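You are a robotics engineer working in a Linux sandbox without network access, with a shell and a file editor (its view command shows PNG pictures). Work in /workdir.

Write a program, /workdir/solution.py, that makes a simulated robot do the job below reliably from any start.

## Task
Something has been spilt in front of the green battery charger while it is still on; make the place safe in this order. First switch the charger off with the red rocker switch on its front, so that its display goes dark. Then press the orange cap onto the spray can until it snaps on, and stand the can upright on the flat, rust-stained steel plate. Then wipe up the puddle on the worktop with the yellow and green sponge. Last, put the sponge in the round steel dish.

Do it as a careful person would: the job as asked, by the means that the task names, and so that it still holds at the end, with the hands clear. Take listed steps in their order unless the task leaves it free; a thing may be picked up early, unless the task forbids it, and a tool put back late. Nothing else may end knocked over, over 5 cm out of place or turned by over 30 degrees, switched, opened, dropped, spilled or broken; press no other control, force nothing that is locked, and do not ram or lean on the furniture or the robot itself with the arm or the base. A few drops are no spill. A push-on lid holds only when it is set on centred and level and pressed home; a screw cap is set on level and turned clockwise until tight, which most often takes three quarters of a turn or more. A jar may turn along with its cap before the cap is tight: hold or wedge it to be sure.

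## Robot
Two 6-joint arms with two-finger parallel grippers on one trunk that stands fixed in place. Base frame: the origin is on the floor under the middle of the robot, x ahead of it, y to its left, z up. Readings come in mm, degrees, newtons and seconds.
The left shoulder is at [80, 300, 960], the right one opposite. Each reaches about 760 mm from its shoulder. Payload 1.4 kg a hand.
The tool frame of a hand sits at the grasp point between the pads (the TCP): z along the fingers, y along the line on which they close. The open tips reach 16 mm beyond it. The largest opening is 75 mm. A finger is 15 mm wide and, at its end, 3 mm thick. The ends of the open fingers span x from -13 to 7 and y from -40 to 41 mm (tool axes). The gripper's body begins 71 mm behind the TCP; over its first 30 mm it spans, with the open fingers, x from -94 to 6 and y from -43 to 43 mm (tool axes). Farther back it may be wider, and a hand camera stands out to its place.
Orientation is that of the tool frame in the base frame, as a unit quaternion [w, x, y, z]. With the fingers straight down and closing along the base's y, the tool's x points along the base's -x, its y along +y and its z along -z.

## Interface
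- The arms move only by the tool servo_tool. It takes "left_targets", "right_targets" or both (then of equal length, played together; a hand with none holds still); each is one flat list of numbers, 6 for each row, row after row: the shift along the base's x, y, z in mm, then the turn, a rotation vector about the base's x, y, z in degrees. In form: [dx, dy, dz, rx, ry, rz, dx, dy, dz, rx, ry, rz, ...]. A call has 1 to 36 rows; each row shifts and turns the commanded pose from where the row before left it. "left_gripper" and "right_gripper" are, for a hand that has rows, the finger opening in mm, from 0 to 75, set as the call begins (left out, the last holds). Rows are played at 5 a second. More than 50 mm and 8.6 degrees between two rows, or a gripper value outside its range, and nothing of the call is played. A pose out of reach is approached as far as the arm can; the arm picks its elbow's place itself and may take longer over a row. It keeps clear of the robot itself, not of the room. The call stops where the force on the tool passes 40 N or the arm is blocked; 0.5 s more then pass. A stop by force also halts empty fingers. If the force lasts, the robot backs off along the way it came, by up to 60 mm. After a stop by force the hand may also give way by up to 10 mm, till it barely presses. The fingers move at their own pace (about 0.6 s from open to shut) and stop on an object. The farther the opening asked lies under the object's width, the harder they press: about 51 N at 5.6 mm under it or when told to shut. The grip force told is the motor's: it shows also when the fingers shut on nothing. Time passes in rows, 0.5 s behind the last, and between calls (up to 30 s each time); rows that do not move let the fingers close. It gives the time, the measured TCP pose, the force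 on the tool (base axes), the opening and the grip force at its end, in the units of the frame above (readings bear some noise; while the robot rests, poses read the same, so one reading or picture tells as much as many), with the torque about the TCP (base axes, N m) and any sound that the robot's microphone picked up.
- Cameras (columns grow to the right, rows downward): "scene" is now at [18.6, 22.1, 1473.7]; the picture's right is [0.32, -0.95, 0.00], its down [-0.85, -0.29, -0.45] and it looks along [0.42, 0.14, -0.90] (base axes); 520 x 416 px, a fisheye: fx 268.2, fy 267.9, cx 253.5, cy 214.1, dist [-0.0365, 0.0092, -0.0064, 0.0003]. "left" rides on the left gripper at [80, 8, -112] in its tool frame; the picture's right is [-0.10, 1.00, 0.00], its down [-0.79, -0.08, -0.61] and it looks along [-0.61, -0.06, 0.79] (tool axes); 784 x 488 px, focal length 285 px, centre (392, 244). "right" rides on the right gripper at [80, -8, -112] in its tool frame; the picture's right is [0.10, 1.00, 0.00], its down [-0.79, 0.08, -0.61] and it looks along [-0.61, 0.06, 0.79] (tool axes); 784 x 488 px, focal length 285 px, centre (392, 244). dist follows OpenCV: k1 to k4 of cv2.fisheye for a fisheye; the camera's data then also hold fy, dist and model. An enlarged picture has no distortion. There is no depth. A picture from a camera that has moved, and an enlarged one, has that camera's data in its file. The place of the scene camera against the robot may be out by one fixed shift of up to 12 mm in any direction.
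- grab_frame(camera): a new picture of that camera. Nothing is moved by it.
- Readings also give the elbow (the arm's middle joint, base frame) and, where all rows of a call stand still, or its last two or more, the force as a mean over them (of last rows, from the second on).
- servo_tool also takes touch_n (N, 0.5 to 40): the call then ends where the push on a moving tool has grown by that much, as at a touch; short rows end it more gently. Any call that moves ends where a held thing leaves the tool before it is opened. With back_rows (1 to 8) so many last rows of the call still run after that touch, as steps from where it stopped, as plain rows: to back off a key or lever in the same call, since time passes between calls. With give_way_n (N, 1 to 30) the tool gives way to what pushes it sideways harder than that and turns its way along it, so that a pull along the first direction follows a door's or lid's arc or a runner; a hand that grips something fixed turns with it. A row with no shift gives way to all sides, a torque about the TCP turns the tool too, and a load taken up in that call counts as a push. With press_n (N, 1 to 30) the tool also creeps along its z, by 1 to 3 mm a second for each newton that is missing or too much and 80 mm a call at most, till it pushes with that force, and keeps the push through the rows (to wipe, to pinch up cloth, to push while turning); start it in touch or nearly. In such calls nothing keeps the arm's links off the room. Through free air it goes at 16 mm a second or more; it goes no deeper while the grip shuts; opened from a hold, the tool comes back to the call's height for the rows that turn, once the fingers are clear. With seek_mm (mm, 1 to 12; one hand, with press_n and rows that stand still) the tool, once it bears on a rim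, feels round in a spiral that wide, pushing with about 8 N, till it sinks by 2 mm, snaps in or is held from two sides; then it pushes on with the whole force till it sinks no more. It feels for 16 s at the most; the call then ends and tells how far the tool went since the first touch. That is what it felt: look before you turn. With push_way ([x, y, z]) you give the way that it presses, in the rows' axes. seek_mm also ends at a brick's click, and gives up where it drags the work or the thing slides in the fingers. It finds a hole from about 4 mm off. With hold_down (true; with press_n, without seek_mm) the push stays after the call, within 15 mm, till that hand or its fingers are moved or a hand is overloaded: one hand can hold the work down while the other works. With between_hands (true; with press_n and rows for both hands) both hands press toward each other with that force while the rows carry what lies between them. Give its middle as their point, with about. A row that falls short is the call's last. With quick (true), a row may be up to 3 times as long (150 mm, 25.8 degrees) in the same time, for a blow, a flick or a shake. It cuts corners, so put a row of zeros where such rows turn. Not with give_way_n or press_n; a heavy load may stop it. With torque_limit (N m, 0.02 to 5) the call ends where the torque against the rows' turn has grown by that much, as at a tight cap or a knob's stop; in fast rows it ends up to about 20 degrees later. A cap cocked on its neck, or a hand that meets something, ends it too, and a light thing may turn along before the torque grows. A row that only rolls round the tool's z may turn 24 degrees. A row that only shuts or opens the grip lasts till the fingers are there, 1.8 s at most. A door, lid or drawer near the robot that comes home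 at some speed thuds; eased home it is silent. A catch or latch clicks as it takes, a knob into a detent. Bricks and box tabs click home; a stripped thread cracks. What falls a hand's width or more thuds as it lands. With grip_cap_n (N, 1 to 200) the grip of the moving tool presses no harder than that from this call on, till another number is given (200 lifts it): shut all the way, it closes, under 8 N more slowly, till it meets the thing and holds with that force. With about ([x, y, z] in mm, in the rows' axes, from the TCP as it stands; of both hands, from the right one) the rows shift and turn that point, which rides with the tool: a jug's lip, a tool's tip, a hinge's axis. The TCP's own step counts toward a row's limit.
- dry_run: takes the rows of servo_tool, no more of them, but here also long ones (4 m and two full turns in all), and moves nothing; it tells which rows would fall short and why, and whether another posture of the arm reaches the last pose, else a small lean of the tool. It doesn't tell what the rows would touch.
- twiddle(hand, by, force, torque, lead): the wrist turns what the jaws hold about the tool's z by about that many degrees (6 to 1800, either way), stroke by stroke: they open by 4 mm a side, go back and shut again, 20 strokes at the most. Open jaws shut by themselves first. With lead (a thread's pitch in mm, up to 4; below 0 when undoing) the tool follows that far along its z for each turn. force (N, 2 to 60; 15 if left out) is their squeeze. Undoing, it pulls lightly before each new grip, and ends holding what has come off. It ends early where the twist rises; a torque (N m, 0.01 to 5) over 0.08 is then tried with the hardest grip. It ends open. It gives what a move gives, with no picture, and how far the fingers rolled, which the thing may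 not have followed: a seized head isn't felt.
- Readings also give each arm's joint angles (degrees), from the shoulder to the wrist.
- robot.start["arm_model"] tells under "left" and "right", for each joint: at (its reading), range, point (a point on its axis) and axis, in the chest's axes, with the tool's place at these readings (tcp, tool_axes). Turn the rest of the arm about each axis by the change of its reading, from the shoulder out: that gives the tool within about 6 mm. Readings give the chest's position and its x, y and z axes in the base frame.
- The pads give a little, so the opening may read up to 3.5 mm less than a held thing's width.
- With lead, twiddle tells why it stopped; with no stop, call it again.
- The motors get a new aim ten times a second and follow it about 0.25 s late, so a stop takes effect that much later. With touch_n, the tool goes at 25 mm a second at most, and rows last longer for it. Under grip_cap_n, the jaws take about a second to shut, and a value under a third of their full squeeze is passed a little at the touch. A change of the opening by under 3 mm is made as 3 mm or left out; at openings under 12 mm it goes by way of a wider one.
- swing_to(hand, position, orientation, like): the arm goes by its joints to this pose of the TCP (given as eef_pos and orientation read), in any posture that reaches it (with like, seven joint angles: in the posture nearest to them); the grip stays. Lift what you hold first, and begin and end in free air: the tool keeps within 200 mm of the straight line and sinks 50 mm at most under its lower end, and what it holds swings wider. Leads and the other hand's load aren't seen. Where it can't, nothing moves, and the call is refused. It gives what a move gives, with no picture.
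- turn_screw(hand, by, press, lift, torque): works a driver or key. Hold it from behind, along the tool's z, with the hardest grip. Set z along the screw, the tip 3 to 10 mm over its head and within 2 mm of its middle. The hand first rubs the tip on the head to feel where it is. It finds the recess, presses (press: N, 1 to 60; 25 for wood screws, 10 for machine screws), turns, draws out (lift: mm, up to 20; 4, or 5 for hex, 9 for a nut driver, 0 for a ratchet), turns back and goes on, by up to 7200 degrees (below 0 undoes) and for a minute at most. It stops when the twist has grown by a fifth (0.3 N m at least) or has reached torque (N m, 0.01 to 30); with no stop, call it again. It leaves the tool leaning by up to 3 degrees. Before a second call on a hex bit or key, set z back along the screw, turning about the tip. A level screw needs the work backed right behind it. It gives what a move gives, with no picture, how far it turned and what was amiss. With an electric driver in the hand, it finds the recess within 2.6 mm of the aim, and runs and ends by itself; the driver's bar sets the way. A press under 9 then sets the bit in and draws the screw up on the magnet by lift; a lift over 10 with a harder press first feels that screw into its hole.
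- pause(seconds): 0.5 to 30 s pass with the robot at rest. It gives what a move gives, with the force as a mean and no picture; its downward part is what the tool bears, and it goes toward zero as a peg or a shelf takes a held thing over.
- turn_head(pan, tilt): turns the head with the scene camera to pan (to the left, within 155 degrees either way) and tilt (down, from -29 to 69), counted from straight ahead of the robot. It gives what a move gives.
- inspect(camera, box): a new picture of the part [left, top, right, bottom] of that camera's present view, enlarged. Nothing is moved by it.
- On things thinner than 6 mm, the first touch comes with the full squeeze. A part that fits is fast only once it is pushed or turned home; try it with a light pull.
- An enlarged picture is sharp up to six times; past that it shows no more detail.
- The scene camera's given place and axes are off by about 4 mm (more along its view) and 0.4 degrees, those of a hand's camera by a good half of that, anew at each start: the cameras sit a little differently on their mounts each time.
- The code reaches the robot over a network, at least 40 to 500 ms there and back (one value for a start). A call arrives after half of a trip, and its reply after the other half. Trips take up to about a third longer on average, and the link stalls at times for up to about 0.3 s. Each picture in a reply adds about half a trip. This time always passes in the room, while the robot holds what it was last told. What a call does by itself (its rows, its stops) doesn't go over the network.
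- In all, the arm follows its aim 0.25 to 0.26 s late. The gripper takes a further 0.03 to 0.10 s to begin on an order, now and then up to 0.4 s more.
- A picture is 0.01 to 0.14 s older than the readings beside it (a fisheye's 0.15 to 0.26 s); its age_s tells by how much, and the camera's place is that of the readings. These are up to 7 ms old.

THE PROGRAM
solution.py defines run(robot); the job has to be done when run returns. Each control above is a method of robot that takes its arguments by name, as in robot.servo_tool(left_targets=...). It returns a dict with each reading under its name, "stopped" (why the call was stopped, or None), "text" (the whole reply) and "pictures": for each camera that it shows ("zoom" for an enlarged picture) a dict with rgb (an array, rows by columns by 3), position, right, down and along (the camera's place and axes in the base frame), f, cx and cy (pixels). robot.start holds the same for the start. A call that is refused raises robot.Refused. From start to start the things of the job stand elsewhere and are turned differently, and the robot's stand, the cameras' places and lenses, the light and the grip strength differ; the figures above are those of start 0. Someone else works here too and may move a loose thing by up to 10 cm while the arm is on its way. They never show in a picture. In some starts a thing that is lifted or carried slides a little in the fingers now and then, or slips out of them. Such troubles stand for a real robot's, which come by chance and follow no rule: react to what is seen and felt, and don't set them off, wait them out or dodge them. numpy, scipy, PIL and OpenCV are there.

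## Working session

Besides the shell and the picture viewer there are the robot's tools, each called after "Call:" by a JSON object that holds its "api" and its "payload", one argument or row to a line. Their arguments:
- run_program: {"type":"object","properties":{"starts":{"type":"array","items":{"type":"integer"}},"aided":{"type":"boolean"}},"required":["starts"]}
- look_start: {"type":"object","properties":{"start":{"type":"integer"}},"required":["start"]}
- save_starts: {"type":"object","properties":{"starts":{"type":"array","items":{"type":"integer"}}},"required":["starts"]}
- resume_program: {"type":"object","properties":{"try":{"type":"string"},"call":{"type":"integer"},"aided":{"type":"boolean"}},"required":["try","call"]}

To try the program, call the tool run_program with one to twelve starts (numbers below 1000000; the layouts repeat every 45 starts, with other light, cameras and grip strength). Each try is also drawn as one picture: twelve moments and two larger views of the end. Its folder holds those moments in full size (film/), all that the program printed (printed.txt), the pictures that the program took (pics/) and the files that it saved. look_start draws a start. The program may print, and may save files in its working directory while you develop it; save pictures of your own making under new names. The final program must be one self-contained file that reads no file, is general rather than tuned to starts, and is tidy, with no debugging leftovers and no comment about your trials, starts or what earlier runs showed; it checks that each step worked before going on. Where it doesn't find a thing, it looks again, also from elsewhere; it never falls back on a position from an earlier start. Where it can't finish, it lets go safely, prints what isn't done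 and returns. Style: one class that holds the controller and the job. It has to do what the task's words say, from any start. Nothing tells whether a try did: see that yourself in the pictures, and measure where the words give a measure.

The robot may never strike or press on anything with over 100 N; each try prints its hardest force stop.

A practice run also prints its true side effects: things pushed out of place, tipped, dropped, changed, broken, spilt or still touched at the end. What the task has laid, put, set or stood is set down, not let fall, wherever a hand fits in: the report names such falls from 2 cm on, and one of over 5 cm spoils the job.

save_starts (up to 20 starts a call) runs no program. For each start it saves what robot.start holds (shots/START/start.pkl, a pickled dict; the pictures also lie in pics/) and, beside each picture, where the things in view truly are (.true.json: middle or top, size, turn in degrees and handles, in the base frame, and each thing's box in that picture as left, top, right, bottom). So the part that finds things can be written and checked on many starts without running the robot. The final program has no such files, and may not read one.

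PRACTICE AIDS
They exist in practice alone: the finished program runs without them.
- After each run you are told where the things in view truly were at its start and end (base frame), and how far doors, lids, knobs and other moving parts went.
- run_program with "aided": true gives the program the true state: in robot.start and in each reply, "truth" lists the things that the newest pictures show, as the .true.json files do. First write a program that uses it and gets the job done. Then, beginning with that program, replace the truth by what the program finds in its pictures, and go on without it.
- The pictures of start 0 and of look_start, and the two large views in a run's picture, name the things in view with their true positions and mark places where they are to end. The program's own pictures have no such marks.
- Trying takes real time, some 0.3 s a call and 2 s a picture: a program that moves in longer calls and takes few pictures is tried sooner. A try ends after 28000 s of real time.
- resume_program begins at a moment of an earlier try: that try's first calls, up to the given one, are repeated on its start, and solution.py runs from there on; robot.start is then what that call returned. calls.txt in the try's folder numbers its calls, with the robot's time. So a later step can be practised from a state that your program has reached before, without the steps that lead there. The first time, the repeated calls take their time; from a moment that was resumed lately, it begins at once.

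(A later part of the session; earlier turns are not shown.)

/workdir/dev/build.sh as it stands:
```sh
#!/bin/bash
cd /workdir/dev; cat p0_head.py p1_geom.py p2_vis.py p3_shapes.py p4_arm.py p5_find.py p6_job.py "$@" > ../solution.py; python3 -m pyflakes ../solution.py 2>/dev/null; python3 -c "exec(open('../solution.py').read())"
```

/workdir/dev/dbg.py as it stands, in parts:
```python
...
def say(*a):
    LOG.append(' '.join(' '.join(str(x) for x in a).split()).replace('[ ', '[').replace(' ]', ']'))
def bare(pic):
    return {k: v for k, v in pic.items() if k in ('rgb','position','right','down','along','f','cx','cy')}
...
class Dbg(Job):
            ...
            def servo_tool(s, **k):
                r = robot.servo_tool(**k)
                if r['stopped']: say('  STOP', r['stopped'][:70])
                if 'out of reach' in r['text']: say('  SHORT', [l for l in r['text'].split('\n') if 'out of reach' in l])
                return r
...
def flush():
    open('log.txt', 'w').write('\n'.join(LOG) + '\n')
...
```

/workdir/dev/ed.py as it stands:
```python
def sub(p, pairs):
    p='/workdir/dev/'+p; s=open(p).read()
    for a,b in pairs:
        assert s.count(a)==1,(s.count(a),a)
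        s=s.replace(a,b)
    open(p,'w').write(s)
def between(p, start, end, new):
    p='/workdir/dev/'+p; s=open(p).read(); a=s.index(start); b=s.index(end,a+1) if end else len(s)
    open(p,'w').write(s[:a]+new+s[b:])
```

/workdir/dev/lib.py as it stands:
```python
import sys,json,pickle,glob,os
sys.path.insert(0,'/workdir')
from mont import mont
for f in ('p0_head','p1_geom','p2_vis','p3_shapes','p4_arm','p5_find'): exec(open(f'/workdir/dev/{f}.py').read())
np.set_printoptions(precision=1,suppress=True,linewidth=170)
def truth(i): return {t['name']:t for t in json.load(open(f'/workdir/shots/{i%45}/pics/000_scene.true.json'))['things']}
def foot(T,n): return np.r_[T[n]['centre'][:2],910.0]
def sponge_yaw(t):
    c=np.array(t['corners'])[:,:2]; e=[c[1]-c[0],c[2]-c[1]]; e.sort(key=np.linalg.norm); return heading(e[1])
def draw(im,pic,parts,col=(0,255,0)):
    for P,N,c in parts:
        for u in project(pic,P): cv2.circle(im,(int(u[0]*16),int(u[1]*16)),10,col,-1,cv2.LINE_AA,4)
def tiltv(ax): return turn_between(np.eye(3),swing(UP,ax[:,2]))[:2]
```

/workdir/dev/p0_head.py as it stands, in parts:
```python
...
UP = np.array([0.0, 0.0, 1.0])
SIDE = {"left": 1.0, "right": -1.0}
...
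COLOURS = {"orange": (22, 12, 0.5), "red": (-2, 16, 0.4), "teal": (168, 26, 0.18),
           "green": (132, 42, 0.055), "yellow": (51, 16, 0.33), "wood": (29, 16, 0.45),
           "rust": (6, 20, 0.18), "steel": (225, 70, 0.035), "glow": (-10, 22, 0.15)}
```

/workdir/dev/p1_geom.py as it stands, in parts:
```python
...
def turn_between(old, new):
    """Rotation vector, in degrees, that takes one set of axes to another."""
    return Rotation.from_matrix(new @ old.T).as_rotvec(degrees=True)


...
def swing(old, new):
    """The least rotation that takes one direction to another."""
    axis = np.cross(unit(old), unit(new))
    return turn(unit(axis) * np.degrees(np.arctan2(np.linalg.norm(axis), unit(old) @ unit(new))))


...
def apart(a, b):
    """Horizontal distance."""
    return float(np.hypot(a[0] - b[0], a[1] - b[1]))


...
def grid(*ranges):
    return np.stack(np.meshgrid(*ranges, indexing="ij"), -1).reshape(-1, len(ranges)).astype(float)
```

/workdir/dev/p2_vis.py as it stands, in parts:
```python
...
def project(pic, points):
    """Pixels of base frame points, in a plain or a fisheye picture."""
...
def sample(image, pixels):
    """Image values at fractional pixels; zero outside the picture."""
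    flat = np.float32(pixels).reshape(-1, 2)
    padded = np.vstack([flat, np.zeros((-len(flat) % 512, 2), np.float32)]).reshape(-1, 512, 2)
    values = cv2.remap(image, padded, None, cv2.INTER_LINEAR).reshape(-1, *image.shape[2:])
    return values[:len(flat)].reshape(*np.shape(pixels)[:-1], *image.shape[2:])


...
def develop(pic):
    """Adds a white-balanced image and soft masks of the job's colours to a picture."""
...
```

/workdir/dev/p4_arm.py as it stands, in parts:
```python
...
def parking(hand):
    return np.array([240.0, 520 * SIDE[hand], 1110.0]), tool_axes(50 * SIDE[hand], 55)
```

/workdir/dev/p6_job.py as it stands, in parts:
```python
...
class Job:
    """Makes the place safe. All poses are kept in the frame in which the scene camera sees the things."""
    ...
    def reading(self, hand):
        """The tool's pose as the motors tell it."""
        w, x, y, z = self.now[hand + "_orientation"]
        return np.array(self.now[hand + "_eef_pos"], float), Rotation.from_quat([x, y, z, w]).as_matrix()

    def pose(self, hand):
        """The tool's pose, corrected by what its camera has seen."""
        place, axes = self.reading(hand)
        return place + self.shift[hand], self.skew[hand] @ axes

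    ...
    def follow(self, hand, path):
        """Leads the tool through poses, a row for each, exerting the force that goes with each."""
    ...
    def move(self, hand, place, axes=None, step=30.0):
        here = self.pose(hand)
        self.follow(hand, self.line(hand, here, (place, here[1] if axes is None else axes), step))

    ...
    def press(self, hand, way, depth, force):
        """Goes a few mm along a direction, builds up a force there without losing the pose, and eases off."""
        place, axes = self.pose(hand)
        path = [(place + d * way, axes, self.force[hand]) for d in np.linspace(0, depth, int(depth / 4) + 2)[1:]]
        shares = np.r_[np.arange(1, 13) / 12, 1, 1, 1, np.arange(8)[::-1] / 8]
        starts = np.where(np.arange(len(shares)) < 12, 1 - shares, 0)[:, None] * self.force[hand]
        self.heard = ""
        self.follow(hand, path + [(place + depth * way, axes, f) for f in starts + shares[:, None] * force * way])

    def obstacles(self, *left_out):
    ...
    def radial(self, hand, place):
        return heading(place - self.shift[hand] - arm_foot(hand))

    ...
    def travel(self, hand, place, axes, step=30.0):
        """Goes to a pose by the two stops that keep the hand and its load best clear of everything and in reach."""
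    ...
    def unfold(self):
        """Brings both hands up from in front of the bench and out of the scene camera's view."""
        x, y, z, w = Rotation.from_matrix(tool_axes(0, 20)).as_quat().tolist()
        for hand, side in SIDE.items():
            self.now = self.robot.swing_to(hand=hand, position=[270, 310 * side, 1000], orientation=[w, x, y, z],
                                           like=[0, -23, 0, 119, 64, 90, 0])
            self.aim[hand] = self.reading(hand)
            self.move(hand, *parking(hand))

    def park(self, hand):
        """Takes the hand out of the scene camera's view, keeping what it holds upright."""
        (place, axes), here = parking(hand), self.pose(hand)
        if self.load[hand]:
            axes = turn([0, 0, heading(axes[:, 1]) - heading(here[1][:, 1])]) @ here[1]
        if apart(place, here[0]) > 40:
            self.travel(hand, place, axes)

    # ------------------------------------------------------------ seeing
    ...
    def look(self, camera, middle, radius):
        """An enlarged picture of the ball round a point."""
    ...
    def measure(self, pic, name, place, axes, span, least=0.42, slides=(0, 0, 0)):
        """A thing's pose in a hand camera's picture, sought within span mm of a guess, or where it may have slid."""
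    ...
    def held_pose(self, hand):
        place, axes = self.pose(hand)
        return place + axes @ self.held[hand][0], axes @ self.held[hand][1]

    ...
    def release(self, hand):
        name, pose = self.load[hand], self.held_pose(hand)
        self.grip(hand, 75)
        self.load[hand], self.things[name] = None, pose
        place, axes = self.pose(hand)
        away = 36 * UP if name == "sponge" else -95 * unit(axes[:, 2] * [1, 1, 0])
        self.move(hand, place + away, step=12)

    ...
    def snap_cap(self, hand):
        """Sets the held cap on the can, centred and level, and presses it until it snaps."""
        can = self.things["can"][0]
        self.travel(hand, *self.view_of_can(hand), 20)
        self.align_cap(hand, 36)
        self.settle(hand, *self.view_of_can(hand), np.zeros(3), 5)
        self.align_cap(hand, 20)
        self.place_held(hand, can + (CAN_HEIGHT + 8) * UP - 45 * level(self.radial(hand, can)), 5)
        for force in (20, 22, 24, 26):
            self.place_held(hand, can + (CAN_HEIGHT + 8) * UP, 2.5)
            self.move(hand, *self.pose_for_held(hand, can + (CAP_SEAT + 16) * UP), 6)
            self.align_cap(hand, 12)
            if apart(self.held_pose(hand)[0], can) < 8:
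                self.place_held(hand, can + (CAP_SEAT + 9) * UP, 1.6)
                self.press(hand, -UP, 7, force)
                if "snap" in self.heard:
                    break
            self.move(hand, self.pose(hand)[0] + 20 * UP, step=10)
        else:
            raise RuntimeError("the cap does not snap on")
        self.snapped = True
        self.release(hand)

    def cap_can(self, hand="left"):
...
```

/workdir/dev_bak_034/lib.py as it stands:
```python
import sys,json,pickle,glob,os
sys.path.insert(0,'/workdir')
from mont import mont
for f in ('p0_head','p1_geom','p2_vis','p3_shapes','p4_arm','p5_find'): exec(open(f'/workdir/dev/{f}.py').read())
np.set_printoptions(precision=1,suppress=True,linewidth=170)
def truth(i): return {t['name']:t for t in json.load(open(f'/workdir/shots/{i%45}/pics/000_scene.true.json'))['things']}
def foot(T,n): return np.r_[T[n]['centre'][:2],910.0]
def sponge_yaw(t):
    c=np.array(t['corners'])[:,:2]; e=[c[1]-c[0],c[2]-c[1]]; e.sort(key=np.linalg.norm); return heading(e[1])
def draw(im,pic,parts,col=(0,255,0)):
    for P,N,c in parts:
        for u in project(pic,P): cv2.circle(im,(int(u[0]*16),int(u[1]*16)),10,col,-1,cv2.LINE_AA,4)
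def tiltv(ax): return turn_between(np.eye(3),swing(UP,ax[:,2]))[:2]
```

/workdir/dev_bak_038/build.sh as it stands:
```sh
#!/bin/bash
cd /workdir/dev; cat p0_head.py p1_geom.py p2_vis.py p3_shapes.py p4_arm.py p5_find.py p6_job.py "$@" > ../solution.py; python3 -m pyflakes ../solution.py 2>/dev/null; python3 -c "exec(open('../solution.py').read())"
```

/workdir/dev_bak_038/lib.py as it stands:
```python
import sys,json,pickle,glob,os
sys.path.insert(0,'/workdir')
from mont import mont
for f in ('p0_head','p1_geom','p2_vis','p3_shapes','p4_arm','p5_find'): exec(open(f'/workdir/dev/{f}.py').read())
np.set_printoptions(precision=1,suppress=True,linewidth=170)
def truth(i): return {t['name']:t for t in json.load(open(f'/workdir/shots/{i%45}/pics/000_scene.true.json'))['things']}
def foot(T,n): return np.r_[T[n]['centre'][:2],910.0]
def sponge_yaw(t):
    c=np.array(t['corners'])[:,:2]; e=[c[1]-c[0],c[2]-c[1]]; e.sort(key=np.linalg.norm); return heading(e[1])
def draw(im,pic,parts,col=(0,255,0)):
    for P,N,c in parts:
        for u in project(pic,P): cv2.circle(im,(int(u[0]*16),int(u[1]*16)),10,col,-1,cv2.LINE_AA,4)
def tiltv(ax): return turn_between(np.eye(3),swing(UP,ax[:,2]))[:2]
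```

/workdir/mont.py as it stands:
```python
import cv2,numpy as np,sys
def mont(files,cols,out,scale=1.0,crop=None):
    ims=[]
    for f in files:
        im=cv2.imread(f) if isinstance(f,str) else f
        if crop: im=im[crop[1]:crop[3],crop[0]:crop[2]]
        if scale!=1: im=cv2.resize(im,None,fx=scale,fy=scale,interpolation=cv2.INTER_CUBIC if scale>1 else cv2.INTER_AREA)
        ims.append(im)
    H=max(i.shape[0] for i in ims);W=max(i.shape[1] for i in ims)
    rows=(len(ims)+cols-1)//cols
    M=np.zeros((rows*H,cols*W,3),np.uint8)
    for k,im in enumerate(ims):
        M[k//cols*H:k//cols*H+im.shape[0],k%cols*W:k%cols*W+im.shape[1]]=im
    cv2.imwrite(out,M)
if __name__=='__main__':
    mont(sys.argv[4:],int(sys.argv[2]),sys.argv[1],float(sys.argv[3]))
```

```bash
cd /workdir && python3 mont.py v/m1.png 3 0.7 runs/045_start138/fit66_sponge.jpg runs/045_start138/fit68_sponge.jpg runs/045_start139/fit58_sponge.jpg; head -4 runs/045_start139/calls.txt; python3 - <<'E'
import pickle,glob,numpy as np
np.set_printoptions(precision=0,suppress=True,linewidth=200)
seen={}
for i in range(45):
    s=pickle.load(open(f'shots/{i}/start.pkl','rb'))
    key=tuple(np.round(np.r_[s['left_eef_pos'],s['right_eef_pos']]/25))
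    seen.setdefault(key,[]).append((i,s))
for k,v in seen.items():
    s=v[0][1]; print([i for i,_ in v],np.array(s['left_eef_pos']),np.array(s['right_eef_pos']),np.array(s['left_joint angles']),np.array(s['right_joint angles']))
E
```

```text
1 1.9 s turn_head
2 2.2 s grab_frame
3 2.9 s inspect
4 4.1 s inspect
[0, 7, 10, 13, 22, 24, 26, 31, 36, 39] [306. 300. 885.] [ 306. -300.  884.] [  0.   8.   0. 118.  54.  90.  -0.] [ -0.   8.   0. 118.  54.  90.  -0.]
[1] [394. 300. 890.] [ 306. -302.  884.] [ 0. 27.  0. 92. 62. 90. -0.] [ -0.   8.   0. 118.  54.  90.  -0.]
[2, 6, 9, 11, 15, 16, 17, 21, 27, 28, 35, 37, 38, 40, 41, 42] [397. 303. 885.] [ 397. -300.  884.] [-0. 27.  0. 93. 60. 90. -0.] [-0. 27.  0. 93. 60. 90. -0.]
[3] [393. 301. 890.] [ 398. -300.  884.] [ 0. 27.  0. 92. 62. 90. -0.] [-0. 27.  0. 93. 60. 90. -0.]
[4, 19] [245. 314. 876.] [ 398. -298.  887.] [  0. -51.   0. 164.  28.  91. -16.] [ 0. 26.  0. 93. 60. 90. -0.]
[5] [241. 314. 873.] [ 402. -301.  888.] [  0. -52.   0. 164.  29.  91. -16.] [-0. 27.  0. 92. 60. 90.  0.]
[8, 14, 20, 29, 30, 34] [399. 301. 886.] [ 308. -301.  885.] [-0. 27.  0. 93. 60. 90. -0.] [  0.   8.   0. 118.  53.  90.  -0.]
[12, 32, 43] [306. 302. 885.] [ 398. -303.  885.] [ -0.   8.   0. 118.  54.  90.  -0.] [-0. 27.  0. 93. 60. 90. -0.]
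[18, 23, 33] [303. 300. 888.] [ 306. -299.  884.] [  0.   8.   0. 118.  55.  90.  -0.] [  0.   8.   0. 118.  54.  90.  -0.]
[25] [242. 314. 875.] [ 312. -299.  889.] [  0. -52.   0. 164.  29.  91. -16.] [ -0.   8.   0. 117.  54.  89.   0.]
[44] [388. 222. 885.] [ 399. -301.  884.] [12. 26.  0. 94. 60. 90. 12.] [ 0. 27.  0. 93. 60. 90. -0.]
```

View /workdir/v/m1.png

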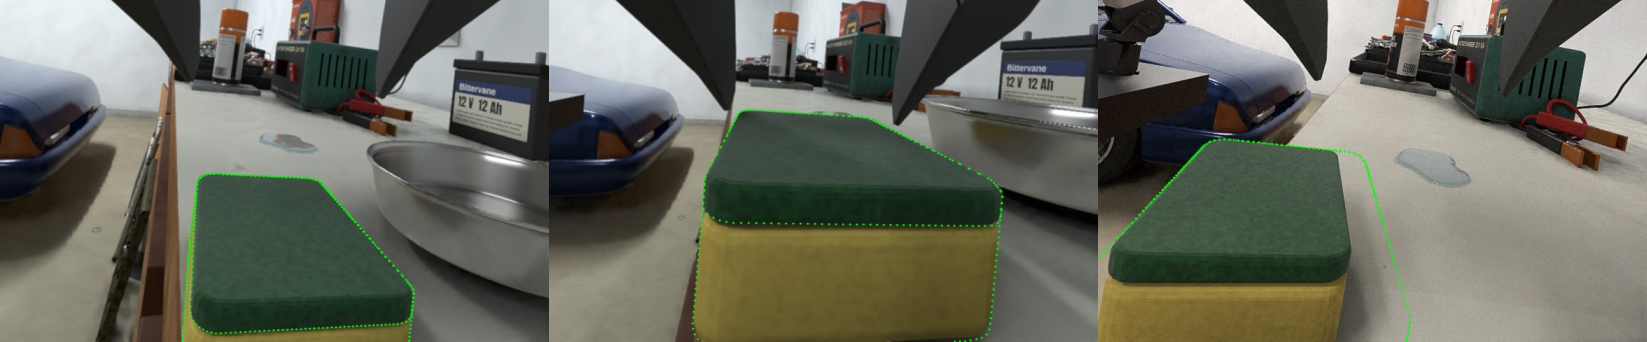

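```bash
cd /workdir && cat > dev/an49.py <<'E'
import os
os.environ['OMP_NUM_THREADS']='1'; os.environ['OPENBLAS_NUM_THREADS']='1'
exec(open('dev/lib.py').read()); exec(open('dev/p6_job.py').read())
newbal=balanced
def oldbal(image):
    top, bottom = image.max(2), image.min(2)
    pale = (top - bottom < 0.2 * top) & (top > 0.35) & (top < 0.97)
    if pale.mean() > 0.03:
        white = np.median(image[pale], 0); image = image * np.float32(white.mean() / white)
    return image
_fit=fit; LAST=[None]
def fit(*a):
    LAST[0]=_fit(*a); return LAST[0]
p,name,place,axes,a,k=pickle.load(open('runs/045_start138/fit68_sponge.pkl','rb')); ims=[]
for balanced in (oldbal,newbal):
    pic=develop(p)
    with contextlib.suppress(RuntimeError): Job.measure(None,pic,name,place,axes,*a,**k)
    print(LAST[0][2],pic['image'].sum((0,1))/p['rgb'].sum((0,1))*25500)
    ims.append(np.hstack([np.uint8(np.clip(pic['image'],0,1)*255)[...,::-1],np.uint8(255*np.dstack([0*pic['green'],pic['green'],pic['yellow']]))]))
cv2.imwrite('v/m1.png',cv2.resize(np.hstack(ims),None,fx=0.5,fy=0.5))
E
python3 dev/an49.py; grep -h '_sponge ' runs/03[68]*/log.txt runs/04[45]*/log.txt | grep -o 'share [0-9.]*' | sort | head -12 | tr '\n' ' '
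cat > solution.py <<'E'
import numpy as np
from scipy.spatial.transform import Rotation
def turn(v): return Rotation.from_rotvec(v, degrees=True).as_matrix()
def run(robot):
    s = robot.start
    print(s["left_eef_pos"], s["left_orientation"], s["left_joint angles"], s["left_elbow"])
    x, y, z, w = Rotation.from_matrix(turn([0, -20, 0]) @ np.diag([-1.0, 1, -1])).as_quat().tolist()
    for k in range(3):
      for pos, like in (([270, 310, 1000], [0, -23, 0, 119, 64, 90, 0]),):
        try:
            r = robot.swing_to(hand="left", position=pos, orientation=[w, x, y, z], like=like); print("ok", pos, like, r["left_joint angles"]); return
        except robot.Refused as e: print("refused", pos, like, e)
    r = robot.servo_tool(left_targets=[15, 0, 15, 0, 0, 0] * 2); print(r["text"][:200], r["left_eef_pos"], r["left_joint angles"])
    try:
        r = robot.swing_to(hand="left", position=pos, orientation=[w, x, y, z], like=like); print("ok", pos, like, r["left_joint angles"]); return
    except robot.Refused as e: print("refused", pos, like, e)
E
```

```text
0.39338235294117646 [ 95.6  97.3 108. ]
0.375 [ 95.1  97.1 108.9]
share 0.25 share 0.38 share 0.50 share 0.50 share 0.55 share 0.56 share 0.56 share 0.57 share 0.57 share 0.58 share 0.59 share 0.60 
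```

View /workdir/v/m1.png

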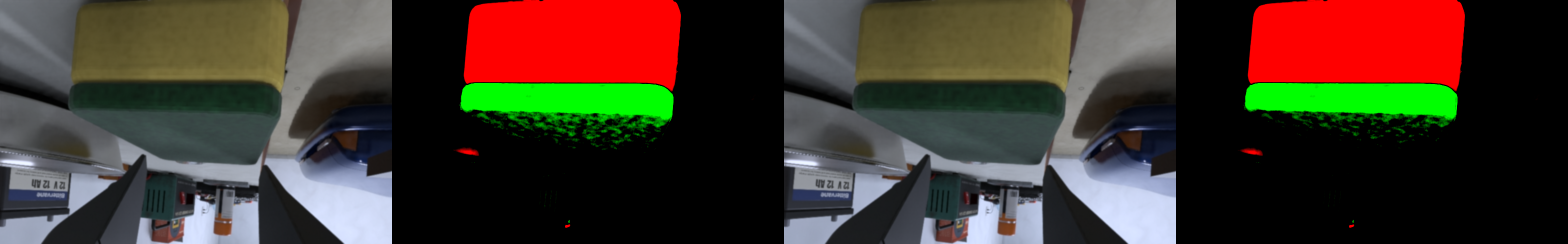

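Call:
{"api": "run_program", "payload": {
  "starts": [139],
  "aided": true
}}

```text
start 139: the program ran to its end; ended at 2 s after 2 calls; force stops 0; side effects: sponge is still touched; sponge was laid on the spill, not wiped over it; picture: runs/047_start139/film.png
truly, at the start (base frame, mm): charger switch middle [669.0, 180.0, 979.0], turned to 12.0 degrees (shut -12.0, open 12.0); brake cleaner can middle [523.0, 253.0, 991.0], turned -105.0 degrees; steel plate middle [570.0, 365.0, 916.0], turned 0.0 degrees; sponge middle [519.0, -226.0, 926.0]; steel parts dish middle [681.0, -305.0, 931.0], turned 94.0 degrees; lid middle [550.0, 140.0, 933.0], turned -90.0 degrees; eighth drawer middle [660.0, -505.0, 757.0], slid to 0.0 (shut 0.0, open 420.0); 13 mm wrench middle [816.0, -160.0, 914.0], turned 10.0 degrees; air hose middle [841.0, -325.0, 916.0]
truly, at the end (base frame, mm): charger switch middle [669.0, 180.0, 979.0], turned to 12.0 degrees (shut -12.0, open 12.0); brake cleaner can middle [523.0, 253.0, 991.0], turned -105.0 degrees; steel plate middle [570.0, 365.0, 916.0], turned 0.0 degrees; sponge middle [519.0, -226.0, 926.0]; steel parts dish middle [681.0, -305.0, 931.0], turned 94.0 degrees; lid middle [550.0, 140.0, 933.0], turned -90.0 degrees; eighth drawer middle [660.0, -505.0, 757.0], slid to 0.0 (shut 0.0, open 420.0); 13 mm wrench middle [816.0, -160.0, 914.0], turned 10.0 degrees; air hose middle [841.0, -325.0, 916.0]
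truly, parts that move: charger switch turns from -12 (shut) to 12 (open) degrees: 12 at the start, 12 to 12 on the way, 12 at the end; eighth drawer slides from 0 (shut) to 420 (open) mm: 0 at the start, 0 to 0 on the way, 0 at the end
[244.9, 313.7, 875.7] [0.337, 0.128, 0.931, 0.053] [0.4, -51.2, 0.0, 163.7, 27.7, 91.0, -15.7] [-126.1, 301.0, 1125.1]
refused [270, 310, 1000] [0, -23, 0, 119, 64, 90, 0] it found no way there; nothing moved
ok [270, 310, 1000] [0, -23, 0, 119, 64, 90, 0] [-2.9, -23.1, 0.0, 118.8, 64.1, 89.2, -3.1]
```

```bash
cd /workdir && cat > dev/an50.py <<'E'
import os
os.environ['OMP_NUM_THREADS']='1'; os.environ['OPENBLAS_NUM_THREADS']='1'
exec(open('dev/lib.py').read()); exec(open('dev/p6_job.py').read())
cv2.setNumThreads(1)
from multiprocessing import Pool
_fit=fit; LAST=[None]
def fit(*a):
    LAST[0]=_fit(*a); return LAST[0]
OPT=[(132,42,0.055),(140,52,0.055),(146,60,0.055),(146,60,0.08)]
def job(f):
    p,name,place,axes,a,k=pickle.load(open(f,'rb')); out=[]
    for o in OPT:
        COLOURS['green']=o; pic=develop(p)
        with contextlib.suppress(RuntimeError): Job.measure(None,pic,name,place,axes,*a,**k)
        out.append(LAST[0])
    top=out[0][0]+(grid([-25,0,25],[-15,0,15],[32]))@out[0][1].T
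    hsv=np.median(sample(cv2.cvtColor(pic['image'],cv2.COLOR_RGB2HSV),project(pic,top)),0)
    return f,[o[2] for o in out],[np.linalg.norm(o[0]-out[0][0]) for o in out],hsv
if __name__=='__main__':
    fs=sorted(glob.glob('runs/03[68]*/fit*sponge.pkl')+glob.glob('runs/04[45]*/fit*sponge.pkl'))
    with Pool(2) as P: R=P.map(job,fs,8)
    np.set_printoptions(precision=2)
    S=np.array([r[1] for r in R]); D=np.array([r[2] for r in R])
    print(len(R)); print(np.percentile(S,[1,5,25,50],0)); print(np.percentile(D,[90,99,100],0))
    for r in sorted(R,key=lambda r:min(r[1]))[:12]: print(r[0][5:],np.array(r[1]),np.array(r[2]),r[3])
E
python3 dev/an50.py
```

```text
180
[[0.47 0.57 0.57 0.6 ]
 [0.59 0.77 0.76 0.77]
 [0.81 0.83 0.83 0.83]
 [0.84 0.85 0.85 0.85]]
[[ 0.    0.19  0.19  0.18]
 [ 0.    3.18  3.18  3.18]
 [ 0.    4.78  4.77 39.55]]
045_start139/fit58_sponge.pkl [0.25 0.26 0.26 0.77] [ 0.    0.54  0.8  39.55] [139.26   0.22   0.32]
045_start138/fit68_sponge.pkl [0.38 0.77 0.78 0.79] [0.   0.19 0.21 0.21] [179.63   0.19   0.29]
044_start2073/fit66_sponge.pkl [0.5  0.84 0.83 0.83] [0.   2.58 2.55 2.55] [186.54   0.16   0.28]
044_start2073/fit64_sponge.pkl [0.5  0.87 0.88 0.85] [0.   1.28 1.27 1.18] [178.51   0.16   0.25]
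036_start123/fit53_sponge.pkl [0.55 0.55 0.55 0.55] [0. 0. 0. 0.] [137.95   0.42   0.24]
038_start132/fit60_sponge.pkl [0.55 0.8  0.82 0.82] [0.   3.89 3.91 3.9 ] [188.34   0.15   0.29]
036_start114/fit57_sponge.pkl [0.56 0.81 0.81 0.81] [0.   2.47 2.47 2.47] [175.34   0.15   0.33]
038_start132/fit58_sponge.pkl [0.57 0.85 0.85 0.85] [0.   2.99 2.99 2.99] [177.82   0.16   0.29]
045_start139/fit63_sponge.pkl [0.57 0.57 0.57 0.57] [0. 0. 0. 0.] [139.23   0.28   0.28]
045_start148/fit60_sponge.pkl [0.59 0.85 0.86 0.86] [0.   0.22 0.22 0.22] [172.02   0.16   0.25]
038_start136/fit60_sponge.pkl [0.6  0.83 0.83 0.83] [0.   2.65 2.65 2.65] [175.94   0.15   0.28]
045_start138/fit73_sponge.pkl [0.6  0.81 0.81 0.61] [0.   4.78 4.77 1.14] [163.03   0.26   0.26]
```

```bash
cd /workdir && cat > dev/an51.py <<'E'
import os,re
os.environ['OMP_NUM_THREADS']='1'; os.environ['OPENBLAS_NUM_THREADS']='1'
exec(open('dev/lib.py').read())
cv2.setNumThreads(1)
from multiprocessing import Pool
def job(d):
    tags=[int(m) for m in re.findall(r'SURVEY sc(\d+)',open(d+'/log.txt').read())]; out=[]
    for t in (tags[0],tags[-1]):
        ps=[pickle.load(open(d+f'/sc{k:02d}.pkl','rb')) for k in (t-2,t)]; r=[]
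        for o in ((132,42,0.055),(140,52,0.055)):
            COLOURS['green']=o; pics=[develop(p) for p in ps]
            r.append([max((x for p in pics if (x:=s(p))),key=lambda x:x[2],default=None) for s in (spot_sponge,spot_dish)])
        for a,b in zip(*r): out.append((a[2] if a else 0,b[2] if b else 0,apart(a[0],b[0]) if a and b else 0))
    return d,out
if __name__=='__main__':
    ds=sorted(glob.glob('runs/03[68]_*')+glob.glob('runs/04[45]_*'))
    with Pool(2) as P: R=P.map(job,ds)
    A=np.array([r[1] for r in R]); np.set_printoptions(precision=2)
    for k,n in enumerate(('sponge','dish','sponge in dish','dish with sponge')): print(n,'min',A[:,k,:2].min(0),'median',np.median(A[:,k,:2],0),'worst drop',(A[:,k,0]-A[:,k,1]).max().round(2),'max shift',A[:,k,2].max().round(1))
E
python3 dev/an51.py
```

```text
sponge min [0.77 0.77] median [0.96 0.96] worst drop 0.0 max shift 0.0
dish min [0.45 0.45] median [0.62 0.62] worst drop 0.0 max shift 0.0
sponge in dish min [0.68 0.68] median [0.82 0.82] worst drop 0.01 max shift 0.0
dish with sponge min [0.47 0.47] median [0.53 0.53] worst drop 0.0 max shift 0.0
```

```bash
cd /workdir && python3 - <<'E'
exec(open('dev/ed.py').read())
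sub('p0_head.py',[('"green": (132, 42, 0.055)','"green": (140, 52, 0.055)')])
sub('p6_job.py',[
('''        for hand, side in SIDE.items():
            self.now = self.robot.swing_to(hand=hand, position=[270, 310 * side, 1000], orientation=[w, x, y, z],
                                           like=[0, -23, 0, 119, 64, 90, 0])
            self.aim[hand] = self.reading(hand)
            self.move(hand, *parking(hand))
''','''        for hand, side in SIDE.items():
            for _ in range(8):
                with contextlib.suppress(self.robot.Refused):
                    self.now = self.robot.swing_to(hand=hand, position=[270, 310 * side, 1000],
                                                   orientation=[w, x, y, z], like=[0, -23, 0, 119, 64, 90, 0])
                    self.aim[hand] = self.reading(hand)
                    self.move(hand, *parking(hand))
                    break
'''),
('''        if apart(place, here[0]) > 40:
            self.travel(hand, place, axes)
''','''        if self.edge and apart(place, here[0]) > 40:
            self.travel(hand, place, axes)
'''),
('''        """Goes a few mm along a direction, builds up a force there without losing the pose, and eases off."""
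''','''        """Goes a few mm along a direction, builds up a force there without losing the pose, and eases off.

        If the arm is stopped meanwhile, the hand comes back to that pose without the force.
        """
'''),
('''        self.heard = ""
        self.follow(hand, path + [(place + depth * way, axes, f) for f in starts + shares[:, None] * force * way])
''','''        path += [(place + depth * way, axes, push) for push in starts + shares[:, None] * force * way]
        self.heard = ""
        try:
            self.follow(hand, path)
        except RuntimeError:
            self.move(hand, place + depth * way, axes, 6)
'''),
('''                self.press(hand, -UP, 7, force)
                if "snap" in self.heard:
                    break
''','''                self.press(hand, -UP, 7, force)
                self.snapped = "snap" in self.heard
                if self.snapped:
                    break
'''),
('''            raise RuntimeError("the cap does not snap on")
        self.snapped = True
        self.release(hand)
''','''            raise RuntimeError("the cap does not snap on")
        self.release(hand)
'''),
])
E
cat > dev/probe.py <<'E'

class Done(BaseException): pass
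class Probe(Dbg):
    def tell(self, tag):
        T = {t['name']: t for t in self.robot.grab_frame(camera='left')['truth']}
        l, c = T.get('lid'), T.get('brake cleaner can')
        p, a = self.held_pose('left'); can = self.things['can'][0]
        say('TRUTH', tag, 'off', np.array(l['centre']) - np.array(c['centre']), 'tilt', l['tilt'], c['tilt'], 'can', c['centre'], 'believed', p + 22.75 * a[:, 2] - can - 81 * UP, turn_between(np.eye(3), swing(UP, a[:, 2]))[:2], 'radial', round(self.radial('left', can)), 'lean', round(np.degrees(np.arccos(-self.pose('left')[1][2, 2]))))
        Dbg.count += 1
        pickle.dump((bare(self.look('left', can + 125 * UP, 107)), (p, a), self.things['can'], self.pose('left'), l, c), open(f'{tag}{Dbg.count}.pkl', 'wb'))
    def press(self, hand, way, depth, force, *a):
        if self.load[hand] != 'cap': return super().press(hand, way, depth, force, *a)
        self.tell('pre'); super().press(hand, way, depth, force, *a); self.tell('post')
        if 'snap' in self.heard: raise Done()
    def switch_off(self): pass
def run(robot):
    try: Probe(robot).run()
    except Done: pass
    finally: flush()
E
dev/build.sh dbg.py probe.py
```

```text
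(no output)
```

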